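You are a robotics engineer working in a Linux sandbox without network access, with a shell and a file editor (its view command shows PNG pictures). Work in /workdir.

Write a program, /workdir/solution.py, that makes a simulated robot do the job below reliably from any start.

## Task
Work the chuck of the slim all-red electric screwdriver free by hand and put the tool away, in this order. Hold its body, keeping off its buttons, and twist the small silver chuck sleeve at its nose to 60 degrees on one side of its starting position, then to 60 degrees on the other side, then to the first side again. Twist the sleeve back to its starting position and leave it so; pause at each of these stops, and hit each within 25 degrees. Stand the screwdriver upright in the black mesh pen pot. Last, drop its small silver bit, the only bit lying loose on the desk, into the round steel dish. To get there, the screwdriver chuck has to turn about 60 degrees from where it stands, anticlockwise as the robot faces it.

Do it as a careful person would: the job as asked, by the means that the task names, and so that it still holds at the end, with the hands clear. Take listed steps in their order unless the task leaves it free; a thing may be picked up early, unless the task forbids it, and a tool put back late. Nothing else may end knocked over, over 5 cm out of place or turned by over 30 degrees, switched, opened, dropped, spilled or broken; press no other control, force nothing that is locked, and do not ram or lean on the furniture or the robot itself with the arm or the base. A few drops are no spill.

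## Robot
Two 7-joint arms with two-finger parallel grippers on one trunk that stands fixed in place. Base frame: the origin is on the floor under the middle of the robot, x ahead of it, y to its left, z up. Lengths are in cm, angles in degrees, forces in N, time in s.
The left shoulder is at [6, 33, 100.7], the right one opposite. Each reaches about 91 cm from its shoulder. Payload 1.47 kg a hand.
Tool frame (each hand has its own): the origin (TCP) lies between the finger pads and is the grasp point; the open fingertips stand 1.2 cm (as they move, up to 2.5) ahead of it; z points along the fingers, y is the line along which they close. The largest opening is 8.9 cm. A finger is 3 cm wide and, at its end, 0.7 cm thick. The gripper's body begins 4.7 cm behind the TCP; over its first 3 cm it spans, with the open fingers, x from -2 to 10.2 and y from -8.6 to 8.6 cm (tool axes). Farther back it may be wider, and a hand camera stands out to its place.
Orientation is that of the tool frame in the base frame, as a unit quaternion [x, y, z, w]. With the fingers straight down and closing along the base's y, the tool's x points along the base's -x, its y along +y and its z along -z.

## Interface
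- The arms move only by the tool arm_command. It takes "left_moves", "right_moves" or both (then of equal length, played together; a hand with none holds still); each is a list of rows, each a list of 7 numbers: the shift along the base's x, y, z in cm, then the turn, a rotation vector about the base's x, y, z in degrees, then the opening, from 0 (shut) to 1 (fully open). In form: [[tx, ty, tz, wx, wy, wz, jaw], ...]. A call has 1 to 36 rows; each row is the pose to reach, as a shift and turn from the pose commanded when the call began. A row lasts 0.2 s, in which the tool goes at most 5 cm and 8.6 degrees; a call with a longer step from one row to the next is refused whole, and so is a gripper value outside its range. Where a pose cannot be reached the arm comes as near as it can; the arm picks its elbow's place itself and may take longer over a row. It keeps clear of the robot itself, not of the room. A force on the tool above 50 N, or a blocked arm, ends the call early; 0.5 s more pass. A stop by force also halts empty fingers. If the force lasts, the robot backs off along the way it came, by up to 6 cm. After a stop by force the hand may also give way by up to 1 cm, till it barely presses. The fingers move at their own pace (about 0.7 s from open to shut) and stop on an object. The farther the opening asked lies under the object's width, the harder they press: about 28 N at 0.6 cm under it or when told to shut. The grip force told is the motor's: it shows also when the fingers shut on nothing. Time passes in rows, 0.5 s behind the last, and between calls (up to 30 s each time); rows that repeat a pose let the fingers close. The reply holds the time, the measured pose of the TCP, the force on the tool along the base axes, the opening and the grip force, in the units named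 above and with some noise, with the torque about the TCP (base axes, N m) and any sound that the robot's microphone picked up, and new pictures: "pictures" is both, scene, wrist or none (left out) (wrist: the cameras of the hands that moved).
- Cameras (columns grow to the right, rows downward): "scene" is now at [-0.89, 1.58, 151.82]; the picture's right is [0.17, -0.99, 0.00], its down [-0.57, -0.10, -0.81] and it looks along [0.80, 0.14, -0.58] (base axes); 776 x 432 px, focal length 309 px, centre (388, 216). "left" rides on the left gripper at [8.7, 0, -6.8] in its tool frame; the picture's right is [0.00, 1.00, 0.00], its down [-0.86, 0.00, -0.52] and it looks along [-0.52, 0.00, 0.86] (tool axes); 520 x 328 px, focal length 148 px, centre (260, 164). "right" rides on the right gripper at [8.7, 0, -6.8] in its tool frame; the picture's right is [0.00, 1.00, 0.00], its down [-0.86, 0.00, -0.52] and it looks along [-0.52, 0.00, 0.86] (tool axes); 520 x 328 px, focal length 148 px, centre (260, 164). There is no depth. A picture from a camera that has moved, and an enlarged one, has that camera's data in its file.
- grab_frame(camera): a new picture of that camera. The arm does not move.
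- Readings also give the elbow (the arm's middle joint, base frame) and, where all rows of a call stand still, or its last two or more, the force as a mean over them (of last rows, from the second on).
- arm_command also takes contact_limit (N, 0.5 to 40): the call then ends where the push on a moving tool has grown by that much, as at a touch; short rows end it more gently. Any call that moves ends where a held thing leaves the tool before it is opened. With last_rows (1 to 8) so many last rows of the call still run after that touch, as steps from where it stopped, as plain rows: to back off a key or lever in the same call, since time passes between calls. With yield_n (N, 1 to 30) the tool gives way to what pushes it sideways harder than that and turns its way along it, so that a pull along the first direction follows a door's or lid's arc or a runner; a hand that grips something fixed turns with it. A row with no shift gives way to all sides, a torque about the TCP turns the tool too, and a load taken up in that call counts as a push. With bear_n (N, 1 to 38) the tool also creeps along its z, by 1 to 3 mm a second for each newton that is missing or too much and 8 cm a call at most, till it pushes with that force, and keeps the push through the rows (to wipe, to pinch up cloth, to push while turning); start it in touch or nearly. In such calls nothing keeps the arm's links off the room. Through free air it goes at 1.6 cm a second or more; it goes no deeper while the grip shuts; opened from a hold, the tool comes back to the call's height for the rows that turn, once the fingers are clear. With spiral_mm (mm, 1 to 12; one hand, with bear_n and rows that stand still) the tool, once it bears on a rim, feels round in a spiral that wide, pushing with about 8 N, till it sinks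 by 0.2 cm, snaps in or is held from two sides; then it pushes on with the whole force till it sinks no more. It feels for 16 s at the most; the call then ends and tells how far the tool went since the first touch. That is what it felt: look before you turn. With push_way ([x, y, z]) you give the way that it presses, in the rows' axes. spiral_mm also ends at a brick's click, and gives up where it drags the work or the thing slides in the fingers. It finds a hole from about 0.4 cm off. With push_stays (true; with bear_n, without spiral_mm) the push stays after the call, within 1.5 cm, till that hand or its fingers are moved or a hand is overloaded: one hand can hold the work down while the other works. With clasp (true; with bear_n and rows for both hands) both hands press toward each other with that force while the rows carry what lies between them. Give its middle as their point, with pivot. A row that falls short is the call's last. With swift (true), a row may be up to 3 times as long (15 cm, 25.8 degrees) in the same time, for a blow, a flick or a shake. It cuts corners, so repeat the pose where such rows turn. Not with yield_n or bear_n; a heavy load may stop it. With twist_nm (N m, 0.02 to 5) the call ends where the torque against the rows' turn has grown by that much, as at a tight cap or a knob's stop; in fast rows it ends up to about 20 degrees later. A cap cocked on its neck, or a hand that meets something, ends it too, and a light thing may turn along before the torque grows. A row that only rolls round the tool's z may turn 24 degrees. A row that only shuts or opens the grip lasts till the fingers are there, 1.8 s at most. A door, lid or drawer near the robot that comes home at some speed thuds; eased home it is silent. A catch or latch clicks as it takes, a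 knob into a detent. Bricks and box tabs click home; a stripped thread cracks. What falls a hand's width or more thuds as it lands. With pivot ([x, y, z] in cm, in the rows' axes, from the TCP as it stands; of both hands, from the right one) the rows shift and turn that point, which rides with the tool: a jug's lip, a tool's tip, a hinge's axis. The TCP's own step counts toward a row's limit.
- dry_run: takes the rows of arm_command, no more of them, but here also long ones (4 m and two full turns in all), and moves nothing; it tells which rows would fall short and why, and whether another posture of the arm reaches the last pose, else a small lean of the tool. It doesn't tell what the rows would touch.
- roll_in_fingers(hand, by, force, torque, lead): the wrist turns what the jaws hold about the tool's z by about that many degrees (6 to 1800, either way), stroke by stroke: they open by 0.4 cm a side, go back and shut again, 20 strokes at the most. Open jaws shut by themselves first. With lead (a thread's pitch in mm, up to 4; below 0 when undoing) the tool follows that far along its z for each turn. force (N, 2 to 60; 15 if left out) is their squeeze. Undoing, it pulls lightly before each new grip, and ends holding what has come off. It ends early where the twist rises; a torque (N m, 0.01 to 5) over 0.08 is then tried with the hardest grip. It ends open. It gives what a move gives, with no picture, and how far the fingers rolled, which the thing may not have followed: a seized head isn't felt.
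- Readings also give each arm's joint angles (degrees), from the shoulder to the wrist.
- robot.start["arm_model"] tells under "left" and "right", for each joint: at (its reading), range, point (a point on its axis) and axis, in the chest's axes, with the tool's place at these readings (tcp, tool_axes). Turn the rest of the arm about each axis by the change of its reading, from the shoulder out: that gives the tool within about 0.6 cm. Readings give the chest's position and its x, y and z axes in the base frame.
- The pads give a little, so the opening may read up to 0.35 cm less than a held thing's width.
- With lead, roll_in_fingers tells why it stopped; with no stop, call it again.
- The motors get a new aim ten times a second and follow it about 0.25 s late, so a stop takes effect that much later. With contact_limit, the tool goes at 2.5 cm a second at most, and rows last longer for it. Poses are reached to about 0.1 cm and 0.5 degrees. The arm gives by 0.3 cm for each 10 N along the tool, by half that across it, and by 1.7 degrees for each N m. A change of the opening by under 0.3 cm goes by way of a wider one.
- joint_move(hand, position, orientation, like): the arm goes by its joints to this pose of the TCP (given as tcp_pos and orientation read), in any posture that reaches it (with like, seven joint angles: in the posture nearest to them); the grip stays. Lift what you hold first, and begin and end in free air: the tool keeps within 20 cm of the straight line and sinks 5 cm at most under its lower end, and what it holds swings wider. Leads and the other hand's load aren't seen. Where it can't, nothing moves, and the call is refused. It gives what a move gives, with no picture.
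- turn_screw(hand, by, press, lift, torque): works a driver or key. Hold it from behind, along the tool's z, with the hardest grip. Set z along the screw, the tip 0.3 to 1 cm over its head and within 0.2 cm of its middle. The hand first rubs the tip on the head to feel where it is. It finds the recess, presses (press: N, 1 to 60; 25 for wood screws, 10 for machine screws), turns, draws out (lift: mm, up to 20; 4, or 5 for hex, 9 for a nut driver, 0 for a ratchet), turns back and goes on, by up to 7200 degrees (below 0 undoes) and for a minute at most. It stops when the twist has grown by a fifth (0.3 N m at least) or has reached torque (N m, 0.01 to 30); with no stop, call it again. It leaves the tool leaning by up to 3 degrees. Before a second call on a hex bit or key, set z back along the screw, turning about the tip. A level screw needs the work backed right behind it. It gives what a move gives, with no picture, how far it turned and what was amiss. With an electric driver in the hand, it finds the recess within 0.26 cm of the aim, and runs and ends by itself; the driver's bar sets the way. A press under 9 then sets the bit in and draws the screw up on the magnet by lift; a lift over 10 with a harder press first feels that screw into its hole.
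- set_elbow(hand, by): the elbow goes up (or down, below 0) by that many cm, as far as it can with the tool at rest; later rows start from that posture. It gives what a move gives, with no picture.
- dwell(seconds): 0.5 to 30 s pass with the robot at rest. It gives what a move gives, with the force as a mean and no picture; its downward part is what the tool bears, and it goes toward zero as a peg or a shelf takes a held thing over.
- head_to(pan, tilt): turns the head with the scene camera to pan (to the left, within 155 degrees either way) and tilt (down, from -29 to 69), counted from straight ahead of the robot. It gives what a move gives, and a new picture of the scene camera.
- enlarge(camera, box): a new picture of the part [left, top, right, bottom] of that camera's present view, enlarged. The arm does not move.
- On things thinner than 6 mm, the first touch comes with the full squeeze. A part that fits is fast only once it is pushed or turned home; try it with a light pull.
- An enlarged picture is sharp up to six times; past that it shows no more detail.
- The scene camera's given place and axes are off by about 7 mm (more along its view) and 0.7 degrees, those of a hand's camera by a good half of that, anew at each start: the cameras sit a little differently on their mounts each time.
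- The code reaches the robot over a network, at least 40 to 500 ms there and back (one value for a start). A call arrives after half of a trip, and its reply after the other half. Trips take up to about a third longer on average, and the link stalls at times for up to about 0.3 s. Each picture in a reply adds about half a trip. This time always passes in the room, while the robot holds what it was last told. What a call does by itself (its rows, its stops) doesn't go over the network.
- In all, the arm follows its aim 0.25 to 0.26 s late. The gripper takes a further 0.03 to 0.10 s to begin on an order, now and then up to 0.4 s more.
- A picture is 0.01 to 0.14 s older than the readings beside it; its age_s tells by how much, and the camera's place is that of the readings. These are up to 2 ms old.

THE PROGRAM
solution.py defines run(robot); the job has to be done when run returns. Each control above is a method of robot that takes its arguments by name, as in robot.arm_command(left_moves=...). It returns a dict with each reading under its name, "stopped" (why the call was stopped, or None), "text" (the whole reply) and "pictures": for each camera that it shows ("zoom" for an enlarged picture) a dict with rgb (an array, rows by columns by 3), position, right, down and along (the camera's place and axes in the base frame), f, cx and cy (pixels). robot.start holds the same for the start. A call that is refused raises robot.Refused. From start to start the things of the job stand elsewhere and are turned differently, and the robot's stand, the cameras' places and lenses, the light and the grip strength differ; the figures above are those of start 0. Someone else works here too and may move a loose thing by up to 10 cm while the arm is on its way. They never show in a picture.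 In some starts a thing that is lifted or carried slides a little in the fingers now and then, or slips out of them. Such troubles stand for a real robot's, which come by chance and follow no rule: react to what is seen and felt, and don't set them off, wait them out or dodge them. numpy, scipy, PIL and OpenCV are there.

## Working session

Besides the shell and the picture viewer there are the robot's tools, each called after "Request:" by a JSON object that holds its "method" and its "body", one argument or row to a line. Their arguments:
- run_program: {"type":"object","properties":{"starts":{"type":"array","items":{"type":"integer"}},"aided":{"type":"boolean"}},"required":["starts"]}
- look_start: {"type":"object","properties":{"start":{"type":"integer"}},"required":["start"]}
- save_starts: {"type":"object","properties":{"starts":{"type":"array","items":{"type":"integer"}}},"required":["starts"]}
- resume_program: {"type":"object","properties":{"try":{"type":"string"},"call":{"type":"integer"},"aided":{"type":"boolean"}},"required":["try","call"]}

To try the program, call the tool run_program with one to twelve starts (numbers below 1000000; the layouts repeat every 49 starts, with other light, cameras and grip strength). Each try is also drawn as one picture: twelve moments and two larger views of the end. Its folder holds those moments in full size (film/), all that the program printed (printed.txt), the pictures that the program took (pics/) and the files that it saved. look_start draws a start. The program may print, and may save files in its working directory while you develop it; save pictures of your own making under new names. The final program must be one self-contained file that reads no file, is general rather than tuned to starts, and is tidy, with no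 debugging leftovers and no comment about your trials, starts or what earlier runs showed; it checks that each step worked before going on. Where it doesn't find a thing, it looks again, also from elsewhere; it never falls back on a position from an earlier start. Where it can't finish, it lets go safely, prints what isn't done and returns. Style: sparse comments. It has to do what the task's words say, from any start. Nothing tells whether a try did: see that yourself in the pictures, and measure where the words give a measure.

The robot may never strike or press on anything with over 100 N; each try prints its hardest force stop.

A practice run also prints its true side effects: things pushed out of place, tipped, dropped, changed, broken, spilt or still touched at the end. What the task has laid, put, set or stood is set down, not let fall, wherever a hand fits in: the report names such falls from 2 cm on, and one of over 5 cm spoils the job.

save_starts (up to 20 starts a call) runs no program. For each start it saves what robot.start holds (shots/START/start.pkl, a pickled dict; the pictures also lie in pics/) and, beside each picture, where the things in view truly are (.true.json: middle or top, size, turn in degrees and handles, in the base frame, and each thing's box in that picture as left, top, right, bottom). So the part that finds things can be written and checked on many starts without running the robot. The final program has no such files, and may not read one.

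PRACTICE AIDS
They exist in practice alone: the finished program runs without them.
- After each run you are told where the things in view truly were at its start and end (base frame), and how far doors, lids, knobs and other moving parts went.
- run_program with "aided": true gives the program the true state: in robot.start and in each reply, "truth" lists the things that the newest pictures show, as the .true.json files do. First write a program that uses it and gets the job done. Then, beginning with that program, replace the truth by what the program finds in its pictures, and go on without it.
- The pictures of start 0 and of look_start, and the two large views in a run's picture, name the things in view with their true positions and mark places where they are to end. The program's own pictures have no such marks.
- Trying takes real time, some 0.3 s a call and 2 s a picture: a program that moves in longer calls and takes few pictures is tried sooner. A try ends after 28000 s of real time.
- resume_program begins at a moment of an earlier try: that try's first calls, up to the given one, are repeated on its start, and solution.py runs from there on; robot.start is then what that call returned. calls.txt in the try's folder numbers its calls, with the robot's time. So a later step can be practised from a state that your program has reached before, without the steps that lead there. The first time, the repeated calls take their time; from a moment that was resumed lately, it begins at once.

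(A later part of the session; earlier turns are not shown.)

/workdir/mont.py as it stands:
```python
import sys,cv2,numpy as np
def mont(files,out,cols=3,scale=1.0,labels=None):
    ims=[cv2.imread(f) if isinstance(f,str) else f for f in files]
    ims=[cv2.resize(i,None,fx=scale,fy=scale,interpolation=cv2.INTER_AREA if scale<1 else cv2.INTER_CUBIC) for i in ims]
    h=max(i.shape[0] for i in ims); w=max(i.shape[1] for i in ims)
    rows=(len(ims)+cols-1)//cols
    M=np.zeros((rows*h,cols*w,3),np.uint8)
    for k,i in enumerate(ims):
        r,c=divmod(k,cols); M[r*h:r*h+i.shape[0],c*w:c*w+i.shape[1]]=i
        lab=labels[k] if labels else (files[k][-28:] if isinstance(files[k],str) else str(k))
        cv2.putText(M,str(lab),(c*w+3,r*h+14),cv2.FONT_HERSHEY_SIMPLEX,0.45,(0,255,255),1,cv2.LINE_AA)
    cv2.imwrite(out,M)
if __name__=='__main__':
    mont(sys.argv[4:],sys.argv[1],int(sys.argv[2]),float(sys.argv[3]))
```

View /workdir/v/a.png

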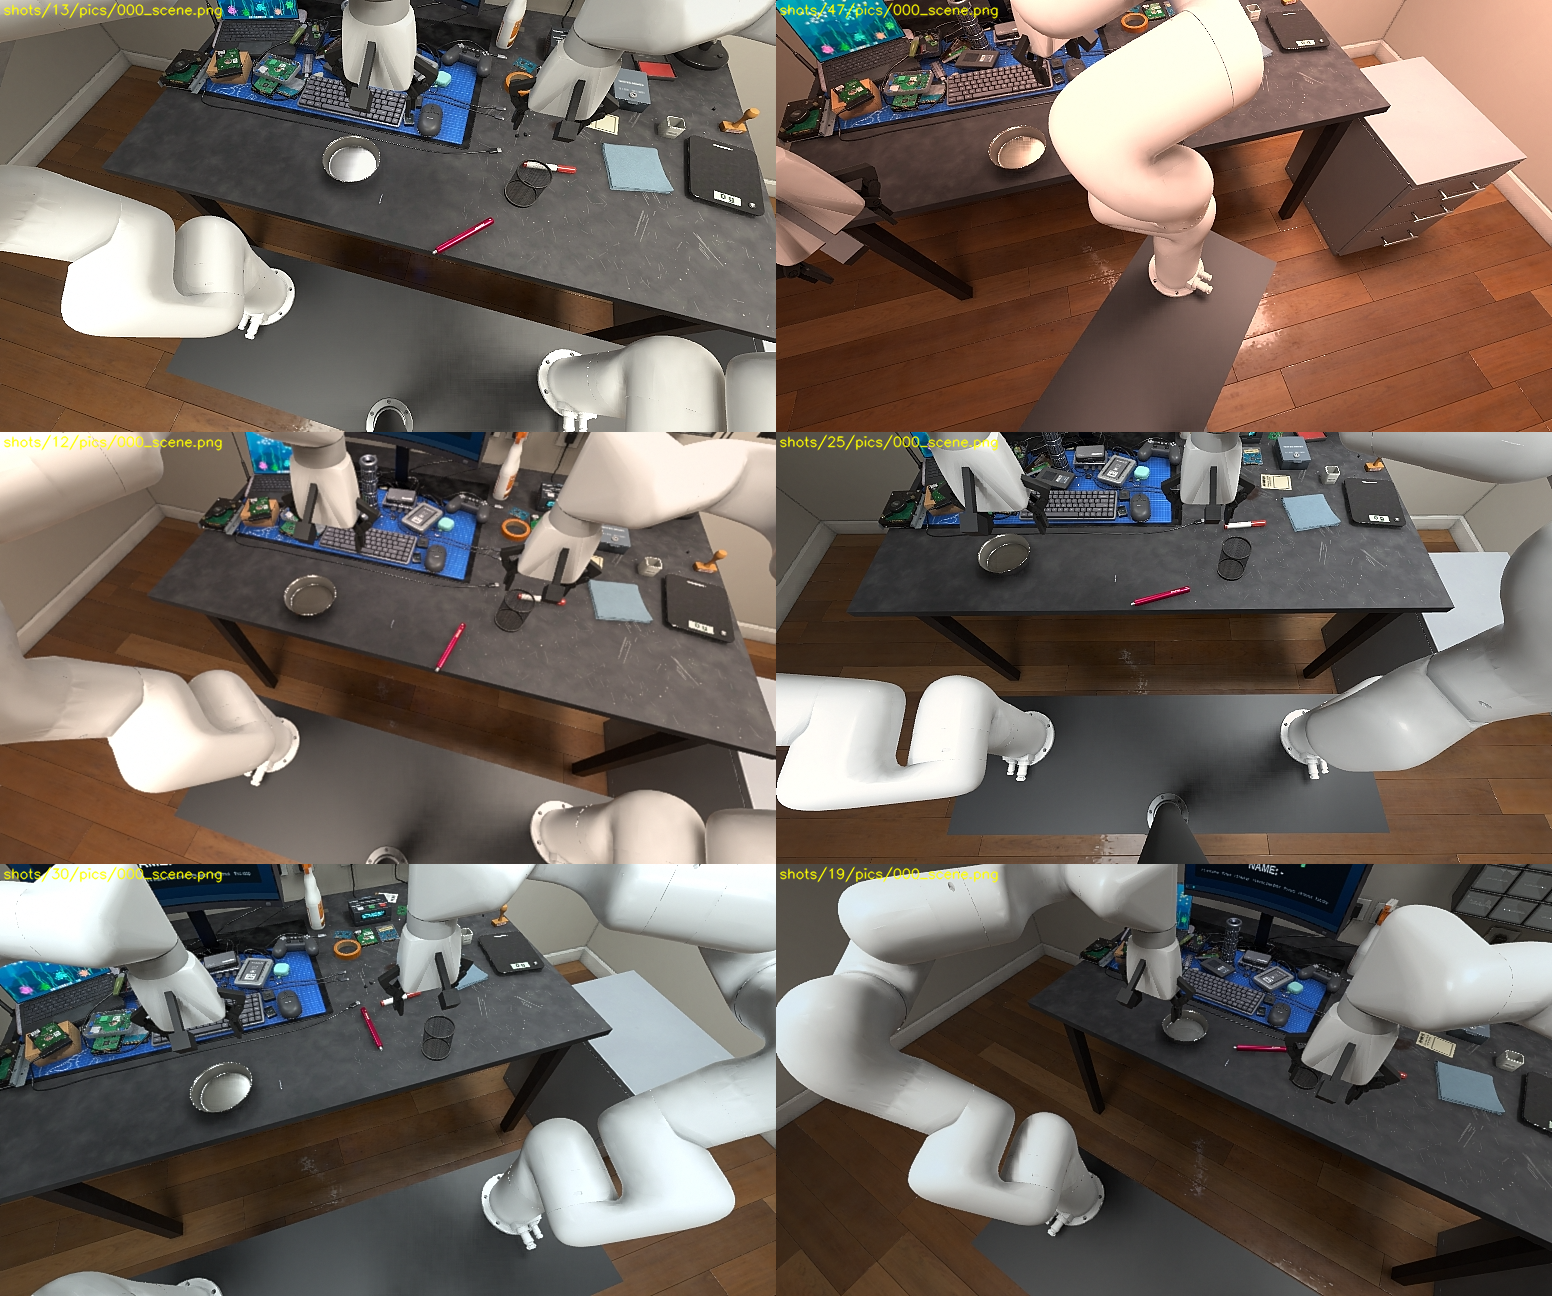

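```bash
cd /workdir; cat > solution.py <<'E'
import numpy as np, json
from scipy.spatial.transform import Rotation as Rot
def run(robot):
    st={'r':robot.start}
    def pose(h): return np.array(st['r'][h+'_tcp_pos']),Rot.from_quat(st['r'][h+'_orientation'])
    def move(h,p,R,jaw=1,pics=None,**k):
        p0,R0=pose(h); d=np.array(p)-p0; w=(R*R0.inv()).as_rotvec(degrees=True)
        n=int(max(1,np.ceil(np.linalg.norm(d)/4),np.ceil(np.linalg.norm(w)/7)))
        rows=[[*(d*i/n),*(w*i/n),jaw] for i in range(1,n+1)]
        rows=[[float(x) for x in r] for r in rows]
        if pics: k['pictures']=pics
        st['r']=robot.arm_command(**{h+'_moves':rows},**k)
        print(st['r']['text']); print(json.dumps(st['r'].get('truth')))
    def down(yaw): return Rot.from_euler('z',yaw,degrees=True)*Rot.from_quat([0,1,0,0])
    print(json.dumps(robot.start.get('truth')))
    move('left',[30,50,110],down(0)); move('right',[30,-45,110],down(0))
    r=robot.head_to(pan=5,tilt=50); print(r['text']); print(json.dumps(r.get('truth')))
    c=r['pictures']['scene']
    def proj(c,p):
        d=np.array(p)-c['position']; z=d@c['along']; return c['cx']+c['f']*(d@c['right'])/z,c['cy']+c['f']*(d@c['down'])/z
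    for p,w in (([66.1,2,76],40),([72.8,-17.4,80],40),([67.5,31.9,77],40),([62,17,75],64),([62,10,75],194)):
        u,v=proj(c,p); z=robot.enlarge(camera='scene',box=[int(u-w),int(v-w*.6),int(u+w),int(v+w*.6)])
        print(z['text'],json.dumps(z.get('truth')),{k:(v if k!='rgb' else v.shape) for k,v in z['pictures']['zoom'].items()})
    move('right',[66.1,2,88],down(21),pics='both')
    z=robot.enlarge(camera='right',box=[200,40,320,220])
    print({k:(v if k!='rgb' else v.shape) for k,v in z['pictures']['zoom'].items()})
    move('right',[66.1,2,81],down(21),pics='wrist')
    z=robot.enlarge(camera='right',box=[200,20,320,140])
    z=robot.enlarge(camera='right',box=[200,100,320,220])
    print(robot.dry_run(right_moves=[[10,0,0,0,0,0,1],[60,0,0,0,0,0,1]]))
E
```

```text
(no output)
```

Request:
{"method": "run_program", "body": {
  "starts": [0],
  "aided": true
}}

```text
start 0: the program ran to its end; ended at 17 s after 14 calls; force stops 0; side effects: none; picture: runs/005_start0/film.png
truly, at the start (base frame, cm): red electric screwdriver middle [66.1, 2.0, 75.9], turned -159.0 degrees; pen pot top [72.8, -17.4, 75.4], turned -84.0 degrees; dish top [67.5, 31.9, 76.4], turned -133.0 degrees; pen pot middle [72.8, -17.4, 79.9], turned -84.0 degrees; steel parts dish middle [67.5, 31.9, 77.1], turned -133.0 degrees
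truly, at the end (base frame, cm): red electric screwdriver middle [66.1, 2.0, 75.9], turned -159.0 degrees; screwdriver chuck middle [58.0, -1.1, 75.9], turned to 0.0 degrees (shut 0.0, open 360.0); pen pot top [72.8, -17.4, 75.4], turned -84.0 degrees; fitted cross bit middle [61.6, 15.0, 75.2], turned -90.0 degrees; dish top [67.5, 31.9, 76.4], turned -133.0 degrees; screwdriver loosen button middle [61.7, 1.3, 75.9], slid to -0.0 (shut 0.0, open 0.1); screwdriver tighten button middle [60.2, 0.7, 75.9], slid to -0.0 (shut 0.0, open 0.1); pen pot middle [72.8, -17.4, 79.9], turned -84.0 degrees; black adapter plug middle [84.5, -10.6, 75.4], turned -160.0 degrees; black wireless mouse middle [89.9, 8.2, 77.2], turned -86.0 degrees; small pocket drive middle [89.3, 14.3, 76.0], turned -77.0 degrees; steel parts dish middle [67.5, 31.9, 77.1], turned -133.0 degrees; keyboard second shift key middle [88.3, 22.3, 77.2], slid to -0.0 (shut 0.0, open 0.3); keyboard enter key middle [90.2, 20.9, 77.4], slid to -0.0 (shut 0.0, open 0.3); black rubber bumper middle [92.0, -17.0, 75.3], turned -60.0 degrees; square desk switch middle [96.4, 13.8, 76.2], turned -85.0 degrees
truly, parts that move: screwdriver chuck turns from 0 (shut) to 360 (open) degrees: 0 at the start, 0 to 0 on the way, 0 at the end; keyboard right arrow key slides from 0 (shut) to 3 (open) mm: -0 at the start, -0 to -0 on the way, -0 at the end; mouse menu button slides from 0 (shut) to 1 (open) mm: -0 at the start, -0 to -0 on the way, -0 at the end; mouse main button slides from 0 (shut) to 1 (open) mm: -0 at the start, -0 to -0 on the way, -0 at the end; keyboard down arrow key slides from 0 (shut) to 3 (open) mm: -0 at the start, -0 to -0 on the way, -0 at the end; keyboard page down key slides from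 0 (shut) to 3 (open) mm: -0 at the start, -0 to -0 on the way, -0 at the end; keyboard left arrow key slides from 0 (shut) to 3 (open) mm: -0 at the start, -0 to -0 on the way, -0 at the end; keyboard up arrow key slides from 0 (shut) to 3 (open) mm: -0 at the start, -0 to -0 on the way, -0 at the end
ow 1: joint 7 at its end (1 is at the shoulder); short by 6.9 cm and 0.0 degrees; no clear posture reaches the last pose from here)', 'truth': [{'name': 'red electric screwdriver', 'centre': [66.1, 2.0, 75.9], 'size': [16.4, 1.8, 1.8], 'yaw': -159.0, 'tilt': 0, 'foot_top_z': [75.0, 76.8]}, {'name': 'screwdriver chuck', 'centre': [58.0, -1.1, 75.9], 'moves': 'turns', 'axis': [-0.93, -0.36, 0.0], 'pivot': [57.5, -1.3, 75.9], 'now': 0.0, 'shut_open': [0.0, 360.0]}, {'name': 'pen pot', 'top': [72.8, -17.4, 75.4], 'size': [5.5, 5.5], 'yaw': -84.0}, {'name': 'fitted cross bit', 'centre': [61.6, 15.0, 75.2], 'size': [0.5, 0.4, 2.8], 'yaw': -90.0, 'tilt': 90, 'foot_top_z': [75.0, 75.4]}, {'name': 'dish', 'top': [67.5, 31.9, 76.4], 'size': [9.4, 9.4], 'yaw': -133.0}, {'name': 'screwdriver loosen button', 'centre': [61.7, 1.3, 75.9], 'handles': [[61.6, 1.4, 75.9]], 'moves': 'slides', 'axis': [0.36, -0.93, 0.0], 'now': -0.0, 'shut_open': [0.0, 0.1]}, {'name': 'screwdriver tighten button', 'centre': [60.2, 0.7, 75.9], 'handles': [[60.1, 0.8, 75.9]], 'moves': 'slides', 'axis': [0.36, -0.93, 0.0], 'now': -0.0, 'shut_open': [0.0, 0.1]}, {'name': 'pen pot', 'centre': [72.8, -17.4, 79.9], 'size': [8.0, 8.0, 9.8], 'yaw': -84.0, 'tilt': 0, 'foot_top_z': [75.0, 84.8]}, {'name': 'black adapter plug', 'centre': [84.5, -10.6, 75.4], 'size': [1.6, 0.8, 3.0], 'yaw': -160.0, 'tilt': 90, 'foot_top_z': [75.0, 75.8]}, {'name': 'black wireless mouse', 'centre': [89.9, 8.2, 77.2], 'size': [6.7, 11.9, 3.4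], 'yaw': -86.0, 'tilt': 0, 'foot_top_z': [75.5, 78.9]}, {'name': 'small pocket drive', 'centre': [89.3, 14.3, 76.0], 'size': [3.0, 5.0, 1.0], 'yaw': -77.0, 'tilt': 0, 'foot_top_z': [75.5, 76.5]}, {'name': 'steel parts dish', 'centre': [67.5, 31.9, 77.1], 'size': [15.0, 14.6, 4.2], 'yaw': -133.0, 'tilt': 0, 'foot_top_z': [75.0, 79.2]}, {'name': 'keyboard second shift key', 'centre': [88.3, 22.3, 77.2], 'handles': [[88.3, 22.3, 77.5]], 'moves': 'slides', 'axis': [0.08, 0.0, -1.0], 'now': -0.0, 'shut_open': [0.0, 0.3]}, {'name': 'keyboard enter key', 'centre': [90.2, 20.9, 77.4], 'handles': [[90.2, 20.9, 77.7]], 'moves': 'slides', 'axis': [0.08, 0.0, -1.0], 'now': -0.0, 'shut_open': [0.0, 0.3]}, {'name': 'black rubber bumper', 'centre': [92.0, -17.0, 75.3], 'size': [1.1, 0.8, 0.7], 'yaw': -60.0, 'tilt': 0, 'foot_top_z': [75.0, 75.7]}, {'name': 'square desk switch', 'centre': [96.4, 13.8, 76.2], 'size': [3.7, 4.3, 1.3], 'yaw': -85.0, 'tilt': 0, 'foot_top_z': [75.5, 76.8]}], 'pictures': {}}
```

```bash
cd /workdir/runs/005_start0; ls . pics film; cat calls.txt; cut -c1-400 printed.txt | head -150
```

```text
.:
calls.txt
film
film.png
pics
printed.txt
solution.py

film:
00_0s.png
01_0s.png
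02_6s.png
03_6s.png
04_6s.png
05_7s.png
06_7s.png
07_14s.png
08_14s.png
09_14s.png
10_17s.png
11_17s.png

pics:
000_left.json
000_left.png
000_right.json
000_right.png
000_scene.json
000_scene.png
004_scene.json
004_scene.png
005_zoom.json
005_zoom.png
006_zoom.json
006_zoom.png
007_zoom.json
007_zoom.png
008_zoom.json
008_zoom.png
009_zoom.json
009_zoom.png
010_right.json
010_right.png
010_scene.json
010_scene.png
011_zoom.json
011_zoom.png
012_right.json
012_right.png
013_zoom.json
013_zoom.png
014_zoom.json
014_zoom.png
1 2.5 s arm_command
2 5.7 s arm_command
3 7.1 s head_to
4 7.4 s enlarge
5 7.6 s enlarge
6 7.9 s enlarge
7 8.1 s enlarge
8 8.4 s enlarge
9 14.1 s arm_command
10 14.4 s enlarge
11 15.7 s arm_command
12 16.0 s enlarge
13 16.2 s enlarge
14 16.5 s dry_run
[{"name": "red electric screwdriver", "centre": [66.1, 2.0, 75.9], "size": [16.4, 1.8, 1.8], "yaw": -159.0, "tilt": 0, "foot_top_z": [75.0, 76.8]}, {"name": "pen pot", "top": [72.8, -17.4, 75.4], "size": [5.5, 5.5], "yaw": -84.0}, {"name": "dish", "top": [67.5, 31.9, 76.4], "size": [9.4, 9.4], "yaw": -133.0}, {"name": "pen pot", "centre": [72.8, -17.4, 79.9], "size": [8.0, 8.0, 9.8], "yaw": -84.0,
time: 2.5
left_tcp_pos: [30.04, 49.96, 110.03]
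left_orientation: [0.001, 1.0, -0.002, 0.001]
left_force: [0.7, -1.7, 0.4]
left_moment: [0.03, 0.01, -0.02]
left_width: 8.88
left_gripper_force: 0.1
left_joint angles: [48.8, -64.2, -40.4, 122.1, -38.3, 110.3, -167.1]
left_elbow: [-7.65, 53.62, 116.85]
right_tcp_pos: [43.75, -15.18, 106.39]
right_orientation: [0.001, 1.0, 0.0, 0.001]
right_force: [0.5, 0.6, -0.3]
right_moment: [0.01, 0.03, 0.02]
right_width: 8.88
right_gripper_force: 0.1
right_joint angles: [86.2, -21.2, -51.0, 113.3, -16.6, 80.7, -140.1]
right_elbow: [9.85, -40.8, 129.3]
left joints allow a turn about the tool's z of: [50.0, -360.0]
chest position: [0.01, -0.01, 100.69]
chest axes: [[1.0, 0.0, -0.0001], [0.0, 1.0, 0.0002], [0.0001, -0.0002, 1.0]]
head pan, tilt: [9.6, 35.6]
[{"name": "red electric screwdriver", "centre": [66.1, 2.0, 75.9], "size": [16.4, 1.8, 1.8], "yaw": -159.0, "tilt": 0, "foot_top_z": [75.0, 76.8]}, {"name": "pen pot", "top": [72.8, -17.4, 75.4], "size": [5.5, 5.5], "yaw": -84.0}, {"name": "dish", "top": [67.5, 31.9, 76.4], "size": [9.4, 9.4], "yaw": -133.0}, {"name": "pen pot", "centre": [72.8, -17.4, 79.9], "size": [8.0, 8.0, 9.8], "yaw": -84.0,
time: 5.7
left_tcp_pos: [30.01, 49.93, 110.06]
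left_orientation: [0.0, 1.0, 0.0, 0.0]
left_force: [0.0, 0.3, -0.7]
left_moment: [0.0, 0.0, -0.01]
left_width: 8.88
left_gripper_force: 0.2
left_joint angles: [48.7, -64.0, -40.3, 122.2, -38.3, 110.4, -167.1]
left_elbow: [-7.72, 53.92, 117.14]
right_tcp_pos: [30.03, -44.68, 110.12]
right_orientation: [0.0, 1.0, 0.0, 0.001]
right_force: [-1.0, 0.4, 0.5]
right_moment: [-0.04, 0.01, 0.01]
right_width: 8.88
right_gripper_force: 0.0
right_joint angles: [56.0, -66.9, -36.5, 125.2, -36.3, 112.1, -155.6]
right_elbow: [-5.21, -55.45, 116.12]
right joints allow a turn about the tool's z of: [360.0, -70.0]
chest position: [-0.0, 0.0, 100.69]
chest axes: [[1.0, 0.0, 0.0], [0.0, 1.0, 0.0], [0.0, 0.0, 1.0]]
head pan, tilt: [9.6, 35.6]
[{"name": "red electric screwdriver", "centre": [66.1, 2.0, 75.9], "size": [16.4, 1.8, 1.8], "yaw": -159.0, "tilt": 0, "foot_top_z": [75.0, 76.8]}, {"name": "pen pot", "top": [72.8, -17.4, 75.4], "size": [5.5, 5.5], "yaw": -84.0}, {"name": "dish", "top": [67.5, 31.9, 76.4], "size": [9.4, 9.4], "yaw": -133.0}]
time: 7.1
left_tcp_pos: [30.01, 49.93, 110.06]
left_orientation: [0.0, 1.0, 0.0, 0.0]
left_force: [0.1, 0.1, 0.6]
left_moment: [0.02, 0.02, 0.0]
left_width: 8.88
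left_gripper_force: 0.0
left_joint angles: [48.7, -64.0, -40.3, 122.2, -38.3, 110.4, -167.1]
left_elbow: [-7.72, 53.92, 117.14]
right_tcp_pos: [30.03, -44.68, 110.11]
right_orientation: [0.001, 1.0, 0.0, 0.001]
right_force: [0.9, -0.4, 0.7]
right_moment: [0.01, 0.01, -0.01]
right_width: 8.88
right_gripper_force: 0.0
right_joint angles: [56.0, -66.9, -36.5, 125.2, -36.3, 112.1, -155.6]
right_elbow: [-5.21, -55.45, 116.12]
chest position: [-0.0, 0.0, 100.69]
chest axes: [[1.0, 0.0, 0.0], [0.0, 1.0, 0.0], [0.0, 0.0, 1.0]]
head pan, tilt: [4.9, 50.0]
[{"name": "red electric screwdriver", "centre": [66.1, 2.0, 75.9], "size": [16.4, 1.8, 1.8], "yaw": -159.0, "tilt": 0, "foot_top_z": [75.0, 76.8]}, {"name": "pen pot", "top": [72.8, -17.4, 75.4], "size": [5.5, 5.5], "yaw": -84.0}, {"name": "dish", "top": [67.5, 31.9, 76.4], "size": [9.4, 9.4], "yaw": -133.0}]
9.00 times; it has an f, cx and cy of its own [{"name": "red electric screwdriver", "centre": [66.1, 2.0, 75.9], "size": [16.4, 1.8, 1.8], "yaw": -159.0, "tilt": 0, "foot_top_z": [75.0, 76.8]}, {"name": "screwdriver chuck", "centre": [58.0, -1.1, 75.9], "moves": "turns", "axis": [-0.93, -0.36, 0.0], "pivot": [57.5, -1.3, 75.9], "now": 0.0, "shut_open": [0.0, 360.0]}, {"name": "pen pot", "top": [72
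9.00 times; it has an f, cx and cy of its own [{"name": "red electric screwdriver", "centre": [66.1, 2.0, 75.9], "size": [16.4, 1.8, 1.8], "yaw": -159.0, "tilt": 0, "foot_top_z": [75.0, 76.8]}, {"name": "pen pot", "top": [72.8, -17.4, 75.4], "size": [5.5, 5.5], "yaw": -84.0}, {"name": "dish", "top": [67.5, 31.9, 76.4], "size": [9.4, 9.4], "yaw": -133.0}] {'position': array([ -2.  ,   0.71, 149.59]
9.00 times; it has an f, cx and cy of its own [{"name": "red electric screwdriver", "centre": [66.1, 2.0, 75.9], "size": [16.4, 1.8, 1.8], "yaw": -159.0, "tilt": 0, "foot_top_z": [75.0, 76.8]}, {"name": "pen pot", "top": [72.8, -17.4, 75.4], "size": [5.5, 5.5], "yaw": -84.0}, {"name": "dish", "top": [67.5, 31.9, 76.4], "size": [9.4, 9.4], "yaw": -133.0}] {'position': array([ -2.  ,   0.71, 149.59]
5.61 times; it has an f, cx and cy of its own [{"name": "red electric screwdriver", "centre": [66.1, 2.0, 75.9], "size": [16.4, 1.8, 1.8], "yaw": -159.0, "tilt": 0, "foot_top_z": [75.0, 76.8]}, {"name": "screwdriver chuck", "centre": [58.0, -1.1, 75.9], "moves": "turns", "axis": [-0.93, -0.36, 0.0], "pivot": [57.5, -1.3, 75.9], "now": 0.0, "shut_open": [0.0, 360.0]}, {"name": "pen pot", "top": [72
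1.85 times; it has an f, cx and cy of its own [{"name": "red electric screwdriver", "centre": [66.1, 2.0, 75.9], "size": [16.4, 1.8, 1.8], "yaw": -159.0, "tilt": 0, "foot_top_z": [75.0, 76.8]}, {"name": "pen pot", "top": [72.8, -17.4, 75.4], "size": [5.5, 5.5], "yaw": -84.0}, {"name": "dish", "top": [67.5, 31.9, 76.4], "size": [9.4, 9.4], "yaw": -133.0}] {'position': array([ -2.  ,   0.71, 149.59]
time: 14.1
left_tcp_pos: [30.02, 49.93, 110.07]
left_orientation: [0.0, 1.0, 0.0, 0.0]
left_force: [0.4, 0.2, -1.1]
left_moment: [0.01, 0.0, 0.01]
left_width: 8.88
left_gripper_force: 0.2
left_joint angles: [48.7, -64.0, -40.3, 122.2, -38.3, 110.3, -167.1]
left_elbow: [-7.72, 53.92, 117.14]
right_tcp_pos: [66.11, 1.71, 87.99]
right_orientation: [-0.183, 0.983, 0.0, 0.001]
right_force: [0.3, -0.1, -0.3]
right_moment: [0.01, 0.02, 0.0]
right_width: 8.88
right_gripper_force: 0.0
right_joint angles: [34.6, 53.9, -9.5, 51.1, 8.0, 75.4, -174.2]
right_elbow: [28.4, -18.88, 113.93]
right joints allow a turn about the tool's z of: [360.0, 0.0]
chest position: [-0.0, 0.0, 100.69]
chest axes: [[1.0, 0.0, 0.0], [0.0, 1.0, 0.0], [0.0, 0.0, 1.0]]
head pan, tilt: [4.9, 50.0]
[{"name": "red electric screwdriver", "centre": [66.1, 2.0, 75.9], "size": [16.4, 1.8, 1.8], "yaw": -159.0, "tilt": 0, "foot_top_z": [75.0, 76.8]}, {"name": "screwdriver chuck", "centre": [58.0, -1.1, 75.9], "moves": "turns", "axis": [-0.93, -0.36, 0.0], "pivot": [57.5, -1.3, 75.9], "now": 0.0, "shut_open": [0.0, 360.0]}, {"name": "pen pot", "top": [72.8, -17.4, 75.4], "size": [5.5, 5.5], "yaw": -
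{'position': array([57.92, -1.41, 94.71]), 'right': array([-3.607e-01,  9.327e-01, -4.000e-04]), 'down': array([0.7977, 0.3087, 0.5181]), 'along': array([ 0.4834,  0.1865, -0.8553]), 'f': 269.3, 'cx': 260.0, 'cy': 226.0, 'age_s': 0.047, 'rgb': (328, 520, 3)}
time: 15.7
left_tcp_pos: [30.01, 49.93, 110.06]
left_orientation: [0.0, 1.0, 0.0, 0.0]
left_force: [-0.3, 0.3, 0.2]
left_moment: [-0.01, -0.02, -0.02]
left_width: 8.88
left_gripper_force: 0.0
left_joint angles: [48.7, -64.0, -40.3, 122.2, -38.3, 110.3, -167.1]
left_elbow: [-7.72, 53.92, 117.14]
right_tcp_pos: [66.07, 2.13, 80.98]
right_orientation: [-0.182, 0.983, 0.001, -0.002]
right_force: [0.0, -0.5, 0.6]
right_moment: [-0.02, -0.03, -0.03]
right_width: 8.88
right_gripper_force: 0.0
right_joint angles: [34.5, 57.7, -8.2, 55.6, 7.7, 67.3, -173.9]
right_elbow: [28.92, -18.04, 111.87]
right joints allow a turn about the tool's z of: [360.0, -10.0]
chest position: [-0.0, 0.0, 100.69]
chest axes: [[1.0, 0.0, 0.0], [0.0, 1.0, 0.0], [0.0, 0.0, 1.0]]
head pan, tilt: [4.9, 50.0]
[{"name": "red electric screwdriver", "centre": [66.1, 2.0, 75.9], "size": [16.4, 1.8, 1.8], "yaw": -159.0, "tilt": 0, "foot_top_z": [75.0, 76.8]}, {"name": "screwdriver chuck", "centre": [58.0, -1.1, 75.9], "moves": "turns", "axis": [-0.93, -0.36, 0.0], "pivot": [57.5, -1.3, 75.9], "now": 0.0, "shut_open": [0.0, 360.0]}, {"name": "pen pot", "top": [72.8, -17.4, 75.4], "size": [5.5, 5.5], "yaw": -
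{'stopped': None, 'text': 'right hand would fall short: row 1, 2 (row 1: joint 7 at its end (1 is at the shoulder); short by 6.9 cm and 0.0 degrees; no clear posture reaches the last pose from here)', 'right hand would fall short': 'row 1, 2 (row 1: joint 7 at its end (1 is at the shoulder); short by 6.9 cm and 0.0 degrees; no clear posture reaches the last pose from here)', 'truth': [{'name': 're
```

```bash
cd /workdir; python3 mont.py v/a.png 2 1 runs/005_start0/pics/{004_scene,005_zoom,006_zoom,007_zoom,008_zoom,009_zoom}.png; python3 mont.py v/b.png 2 1.4 runs/005_start0/pics/{010_right,011_zoom,012_right,013_zoom,014_zoom}.png; cat runs/005_start0/pics/00[5-9]*.json
```

```text
{"position": [-2.0, 0.71, 149.59], "right": [0.0855, -0.9963, 0.0], "down": [-0.7631, -0.0655, -0.6429], "along": [0.6406, 0.055, -0.7659], "f": 2781.9, "cx": 262.0, "cy": 351.0, "age_s": 0.04}{"position": [-2.0, 0.71, 149.59], "right": [0.0855, -0.9963, 0.0], "down": [-0.7631, -0.0655, -0.6429], "along": [0.6406, 0.055, -0.7659], "f": 2781.9, "cx": -287.0, "cy": 531.0, "age_s": 0.047}{"position": [-2.0, 0.71, 149.59], "right": [0.0855, -0.9963, 0.0], "down": [-0.7631, -0.0655, -0.6429], "along": [0.6406, 0.055, -0.7659], "f": 2781.9, "cx": 1081.0, "cy": 450.0, "age_s": 0.04}{"position": [-2.0, 0.71, 149.59], "right": [0.0855, -0.9963, 0.0], "down": [-0.7631, -0.0655, -0.6429], "along": [0.6406, 0.055, -0.7659], "f": 1734.2, "cx": 578.8, "cy": 252.5, "age_s": 0.024}{"position": [-2.0, 0.71, 149.59], "right": [0.0855, -0.9963, 0.0], "down": [-0.7631, -0.0655, -0.6429], "along": [0.6406, 0.055, -0.7659], "f": 573.1, "cx": 410.2, "cy": 226.2, "age_s": 0.041}
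```

View /workdir/v/a.png

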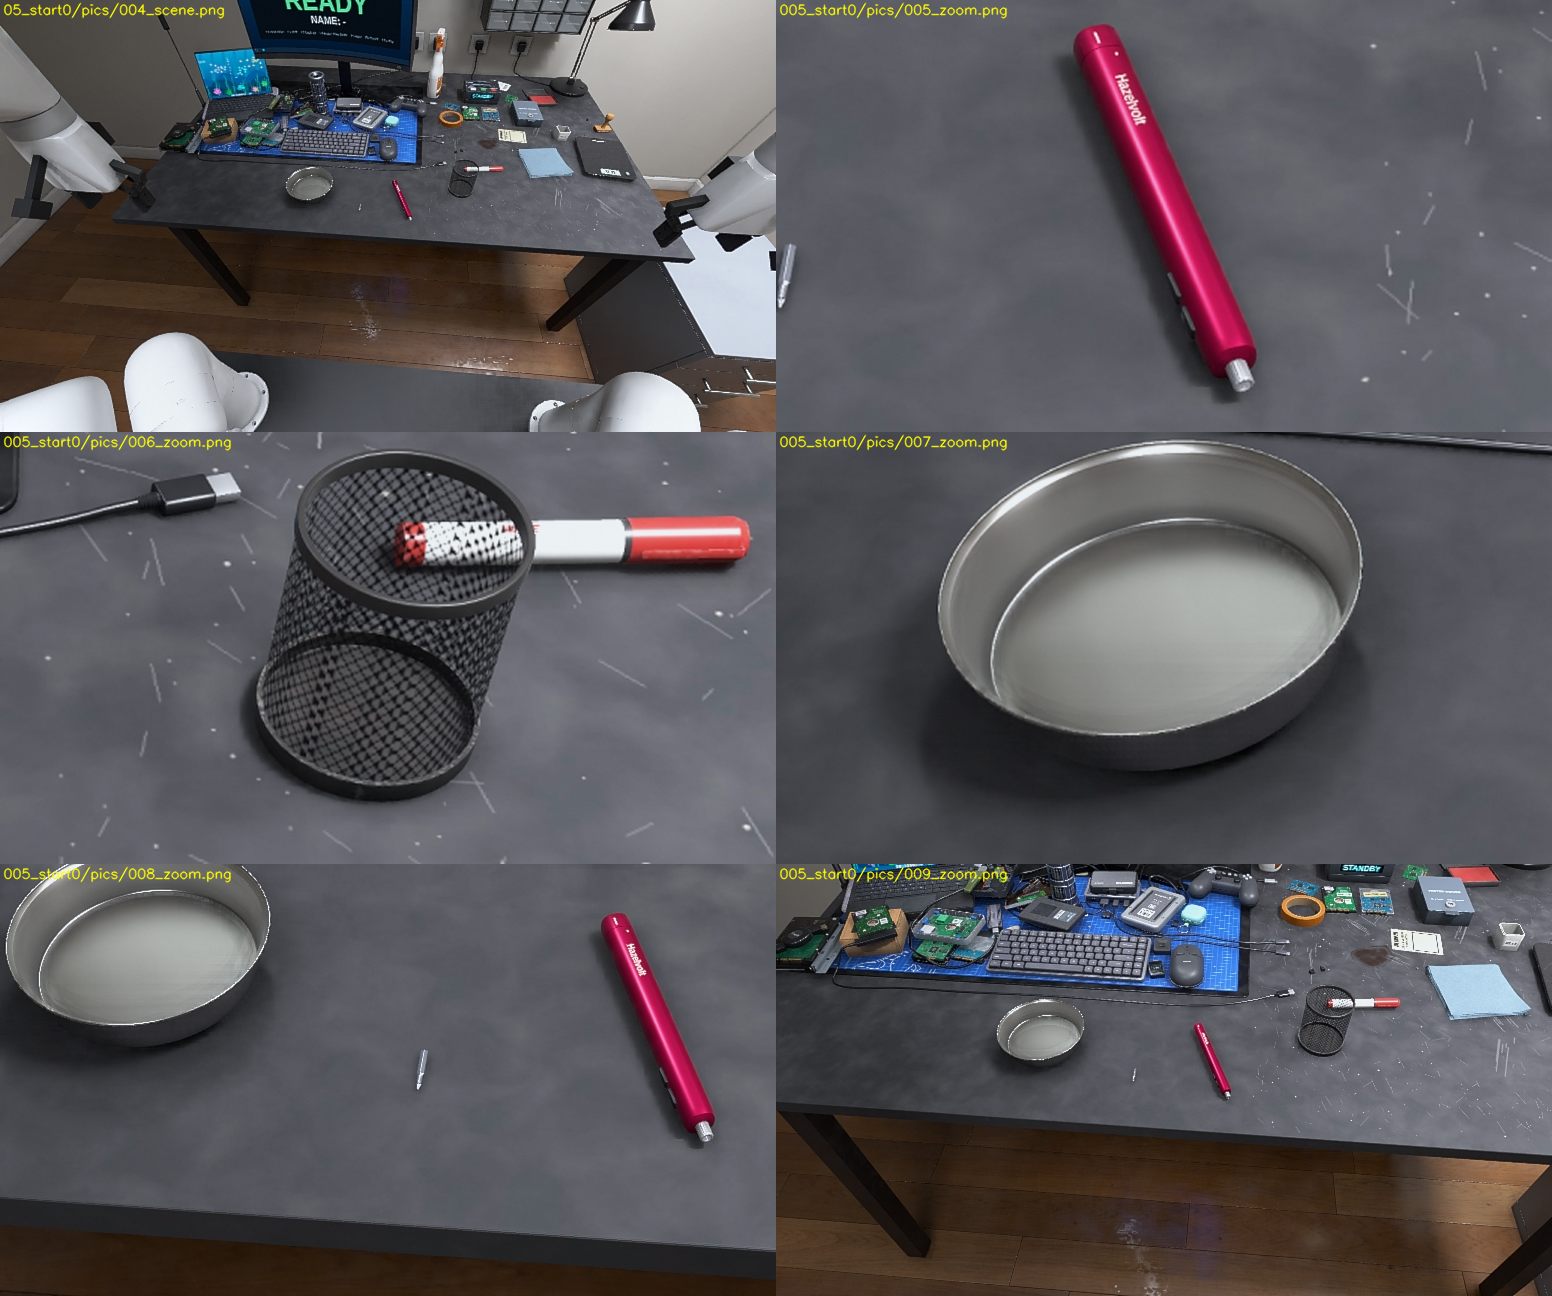

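View /workdir/v/b.png

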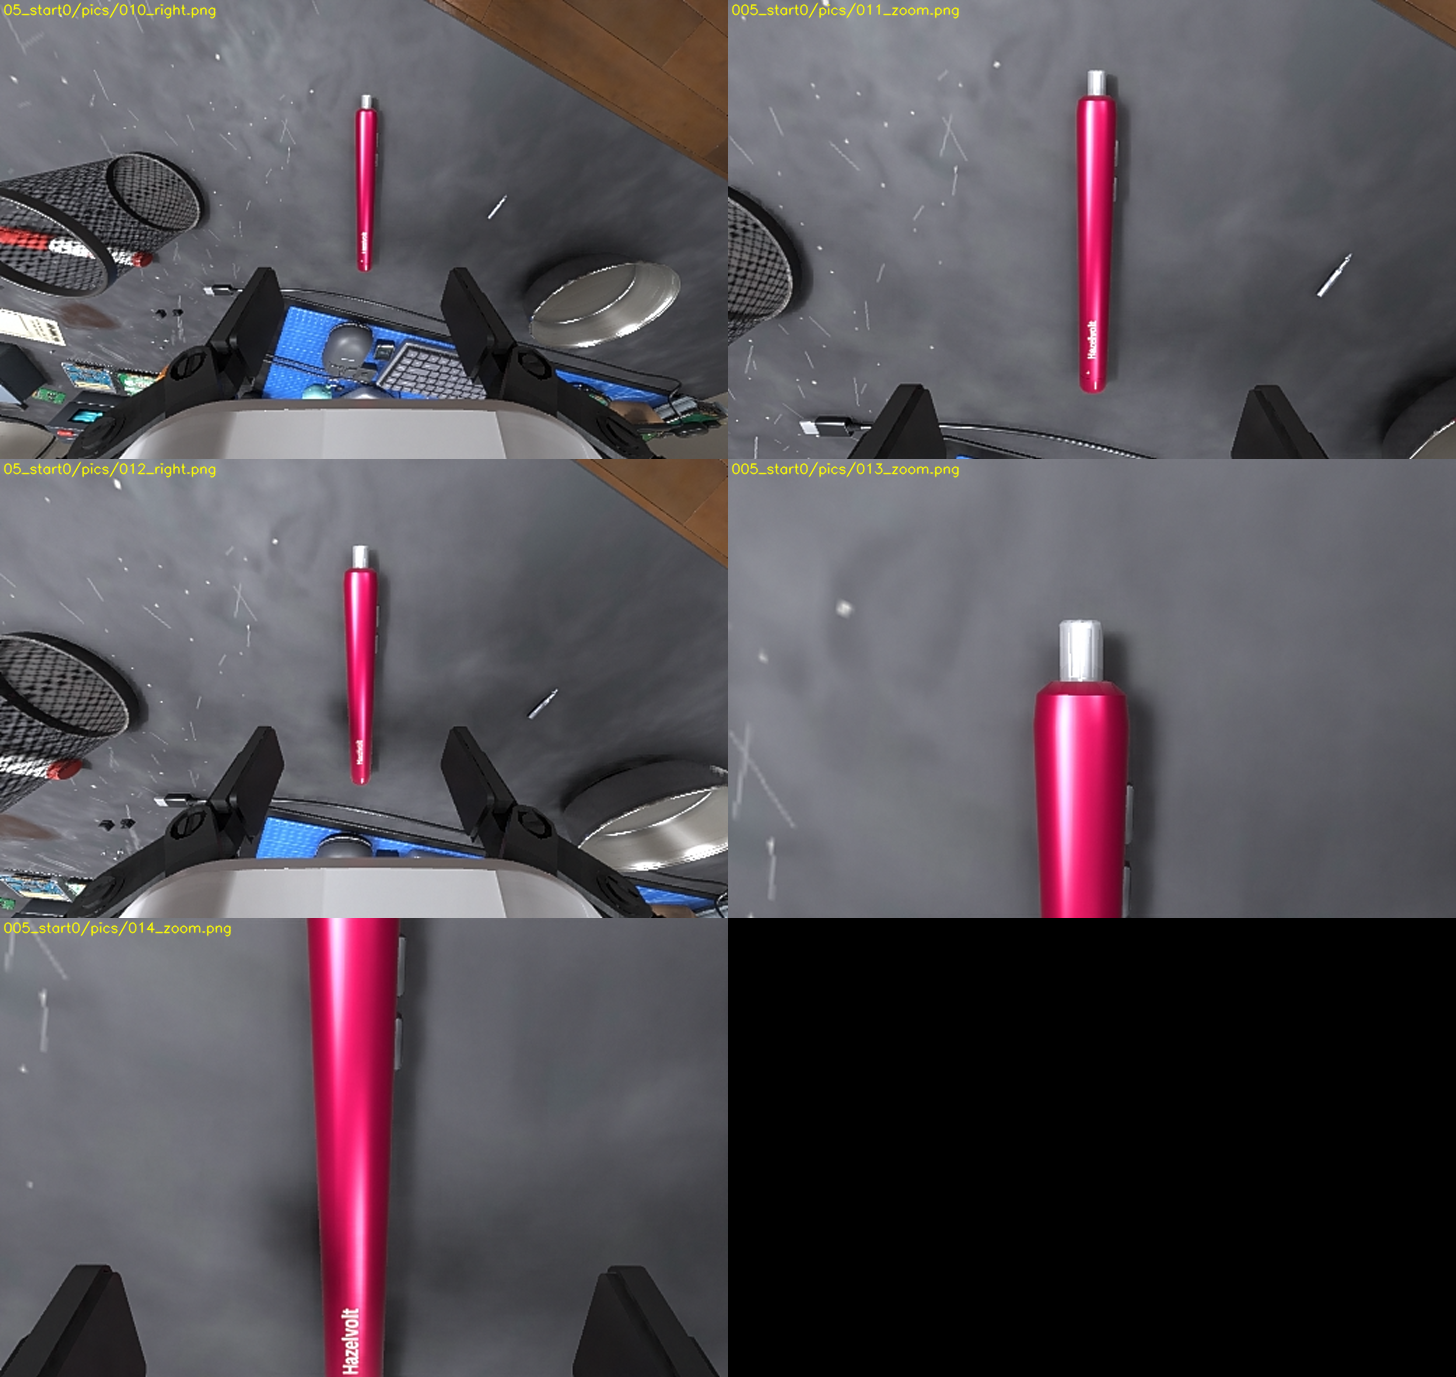

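```bash
mkdir -p /workdir/src; cd /workdir; cat > src/a_geo.py <<'E'
import numpy as np
import cv2
from scipy import ndimage, optimize
from scipy.spatial.transform import Rotation

UP = np.array([0.0, 0.0, 1.0])
HANDS = ("left", "right")
OTHER = {"left": "right", "right": "left"}


def unit(v):
    v = np.asarray(v, float)
    return v / np.linalg.norm(v, axis=-1, keepdims=True)


def turn(axis, degrees):
    return Rotation.from_rotvec(unit(axis) * np.radians(degrees)).as_matrix()


def turn_between(a, b):
    """Rotation vector, in degrees, that takes orientation a to b."""
    return Rotation.from_matrix(b @ a.T).as_rotvec(degrees=True)


def frame(z, x):
    z = unit(z)
    x = unit(x - (x @ z) * z)
    return np.column_stack([x, np.cross(z, x), z])


def heading(azimuth, elevation=0.0):
    a, e = np.radians([azimuth, elevation])
    return np.array([np.cos(a) * np.cos(e), np.sin(a) * np.cos(e), np.sin(e)])


def azimuth_of(v):
    return np.degrees(np.arctan2(v[1], v[0]))


class Arm:
    """Kinematics of one arm, for batches of postures."""

    def __init__(self, model, chest):
        self.at = np.array(model["at"], float)
        self.low, self.high = np.array(model["range"], float).T
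        self.points = np.array(model["point"], float) + chest
        self.axes = unit(model["axis"])
        self.tcp = np.array(model["tcp"], float) + chest
        self.tool = Rotation.from_matrix(np.array(model["tool_axes"]).T).as_matrix()
        self.shoulder = self.points[0]
        self.skew = np.array([np.cross(np.eye(3), a) for a in self.axes])

    def forward(self, q):
        angle = np.radians(np.atleast_2d(q) - self.at)
        n = len(angle)
        R, t = np.tile(np.eye(3), (n, 1, 1)), np.zeros((n, 3))
        points, axes = np.empty((n, 7, 3)), np.empty((n, 7, 3))
        for j, K in enumerate(self.skew):
            points[:, j] = R @ self.points[j] + t
            axes[:, j] = R @ self.axes[j]
            a = angle[:, j, None, None]
            R = R @ (np.eye(3) + np.sin(a) * K + (1 - np.cos(a)) * (K @ K))
            t = points[:, j] - R @ self.points[j]
        return R @ self.tcp + t, R @ self.tool, points, axes

    def solve(self, pos, rot, seed, steps=60):
        """Postures near seed with the elbow up, and how far each misses its pose."""
        pos, rot = np.reshape(pos, (-1, 3)), np.reshape(rot, (-1, 3, 3))
        q = np.array(np.broadcast_to(seed, (len(pos), 7)), float)
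        for step in range(steps + 1):
            p, R, points, axes = self.forward(q)
            spin = Rotation.from_matrix(rot @ R.transpose(0, 2, 1)).as_rotvec()
            error = np.hstack([pos - p, 20 * spin])
            if step == steps:
                return q, np.linalg.norm(error, axis=1)
            J = np.concatenate([np.cross(axes, p[:, None] - points), 20 * axes], 2).transpose(0, 2, 1)
            inverse = J.transpose(0, 2, 1) @ np.linalg.inv(J @ J.transpose(0, 2, 1) + 2 * np.eye(6))
            wish = np.zeros_like(q)
            if step < steps - 8:
                wish[:, :3] = 0.015 * np.cross(axes[:, :3], points[:, 3:4] - points[:, :3])[..., 2]
            dq = np.degrees(wish + (inverse @ (error - (J @ wish[..., None])[..., 0])[..., None])[..., 0])
            dq *= np.minimum(1, 15 / (np.abs(dq).max(1, keepdims=True) + 1e-9))
            q = np.clip(q + dq, self.low, self.high)
E
cat > t_ik.py <<'E'
import pickle,time
exec(open('src/a_geo.py').read())
d=pickle.load(open('shots/0/start.pkl','rb'))
np.set_printoptions(precision=1,suppress=True,linewidth=200)
A={h:Arm(d['arm_model'][h],np.array(d['chest position'])) for h in HANDS}
print(A['right'].forward([34.6, 53.9, -9.5, 51.1, 8.0, 75.4, -174.2])[:2])
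print(A['right'].forward([56.0, -66.9, -36.5, 125.2, -36.3, 112.1, -155.6])[:2])
print(A['left'].forward([48.7, -64.0, -40.3, 122.2, -38.3, 110.4, -167.1])[:2])
for h in HANDS:
    p,R,pts,ax=A[h].forward(np.zeros(7)); print(p,R,pts,ax)
R=frame(-UP,heading(201)); t=time.time()
print(A['right'].solve([66.1,1.7,88],R,A['right'].at),time.time()-t)
E
python3 t_ik.py
cat > src/x1.py <<'E'
def run(robot):
    st={'r':robot.start}
    def pose(h): return np.array(st['r'][h+'_tcp_pos']),Rotation.from_quat(st['r'][h+'_orientation']).as_matrix()
    def move(h,p,R,jaw=1,pics=None,step=4,hold=0,**k):
        p0,R0=pose(h); d=np.array(p)-p0; w=turn_between(R0,R)
        n=int(min(36-hold,max(1,np.ceil(np.linalg.norm(d)/step),np.ceil(np.linalg.norm(w)/7))))
        rows=[[*(d*i/n),*(w*i/n),jaw] for i in range(1,n+1)]
        rows=[[float(x) for x in r] for r in rows]; rows+=[rows[-1]]*hold
        if pics: k['pictures']=pics
        r=st['r']=robot.arm_command(**{h+'_moves':rows},**k)
        print(r['time'],np.round(p,2),r[h+'_tcp_pos'],'F',r[h+'_force'],'M',r[h+'_moment'],'w',r[h+'_width'],r[h+'_joint angles'],r['stopped'])
        return r
    h='right'
    def down(az): return frame(-UP,heading(az))
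    move(h,[50,-10,100],down(90)); move(h,[58,-12,85],down(0))
    for jaw in (1,0.6,0.4,0.3,0.2,0.1,0.05,0):
        move(h,[58,-12,78.2],down(0),jaw=jaw,hold=5,pics='wrist')
        print('JAW',jaw)
        r=move(h,[58,-12,75.5],down(0),jaw=jaw,step=0.15,contact_limit=3)
        if jaw==1: print(r['text'])
        r=robot.dwell(seconds=0.6); st['r']=r; print('   dwell',r[h+'_tcp_pos'],r[h+'_force'],r[h+'_width'])
        move(h,[58,-12,79],down(0),jaw=jaw)
    for tilt in (15,30,40):
      R=turn([0,1,0],-tilt)@down(0)
      for jaw in (0.45,0.2):
        move(h,[58,-12,78.6],R,jaw=jaw,hold=5)
        print('TILT',tilt,'JAW',jaw,R[:,2])
        r=move(h,[58,-12,75.5],R,jaw=jaw,step=0.15,contact_limit=3)
        r=robot.dwell(seconds=0.6); st['r']=r; print('   dwell',r[h+'_tcp_pos'],r[h+'_force'],r[h+'_moment'],r[h+'_width'])
        move(h,[58,-12,79],R,jaw=jaw)
    move(h,[50,-5,95],down(0),jaw=0.2); move(h,[50,-5,95],down(90),jaw=0.2); 
    move('left',[45,35,105],down(180))
    move(h,[40,0,125],frame(np.array([0,1,0.]),UP),jaw=0.2)
    r=robot.head_to(pan=0,tilt=35)
    robot.enlarge(camera='scene',box=[300,160,520,280])
E
cat src/a_geo.py src/x1.py > solution.py
```

```text
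(array([[66.1,  1.8, 88. ]]), array([[[-0.9, -0.4,  0. ],
        [-0.4,  0.9,  0. ],
        [-0. ,  0. , -1. ]]]))
(array([[ 30.1, -44.7, 110.1]]), array([[[-1.,  0.,  0.],
        [ 0.,  1., -0.],
        [-0., -0., -1.]]]))
(array([[ 30. ,  49.9, 110. ]]), array([[[-1.,  0., -0.],
        [ 0.,  1.,  0.],
        [ 0.,  0., -1.]]]))
[[ -4.1  33.  188.9]] [[[-1.  0.  0.]
  [-0. -1.  0.]
  [ 0.  0.  1.]]] [[[  6.   33.  100.7]
  [  6.   33.  100.7]
  [  6.   33.  130. ]
  [ 11.2  33.  130. ]
  [  3.5  33.  164.2]
  [  3.5  33.  164.2]
  [ -4.1  33.  173.9]]] [[[ 0.  0. -1.]
  [ 0.  1.  0.]
  [ 0.  0. -1.]
  [-0.  1. -0.]
  [-0.  0. -1.]
  [-0.  1. -0.]
  [-0. -0. -1.]]]
[[ -4.1 -33.  188.9]] [[[-1. -0.  0.]
  [ 0. -1.  0.]
  [ 0.  0.  1.]]] [[[  6.  -33.  100.7]
  [  6.  -33.  100.7]
  [  6.  -33.  130. ]
  [ 11.3 -33.  130. ]
  [  3.5 -33.  164.2]
  [  3.5 -33.  164.2]
  [ -4.1 -33.  173.9]]] [[[ 0.  0.  1.]
  [-0.  1.  0.]
  [ 0.  0.  1.]
  [-0.  1. -0.]
  [ 0. -0.  1.]
  [-0.  1. -0.]
  [ 0.  0.  1.]]]
(array([[  31.2,   53.6,   -2.4,   51.1,    2. ,   75.4, -171.8]]), array([0.])) 0.012993812561035156
```

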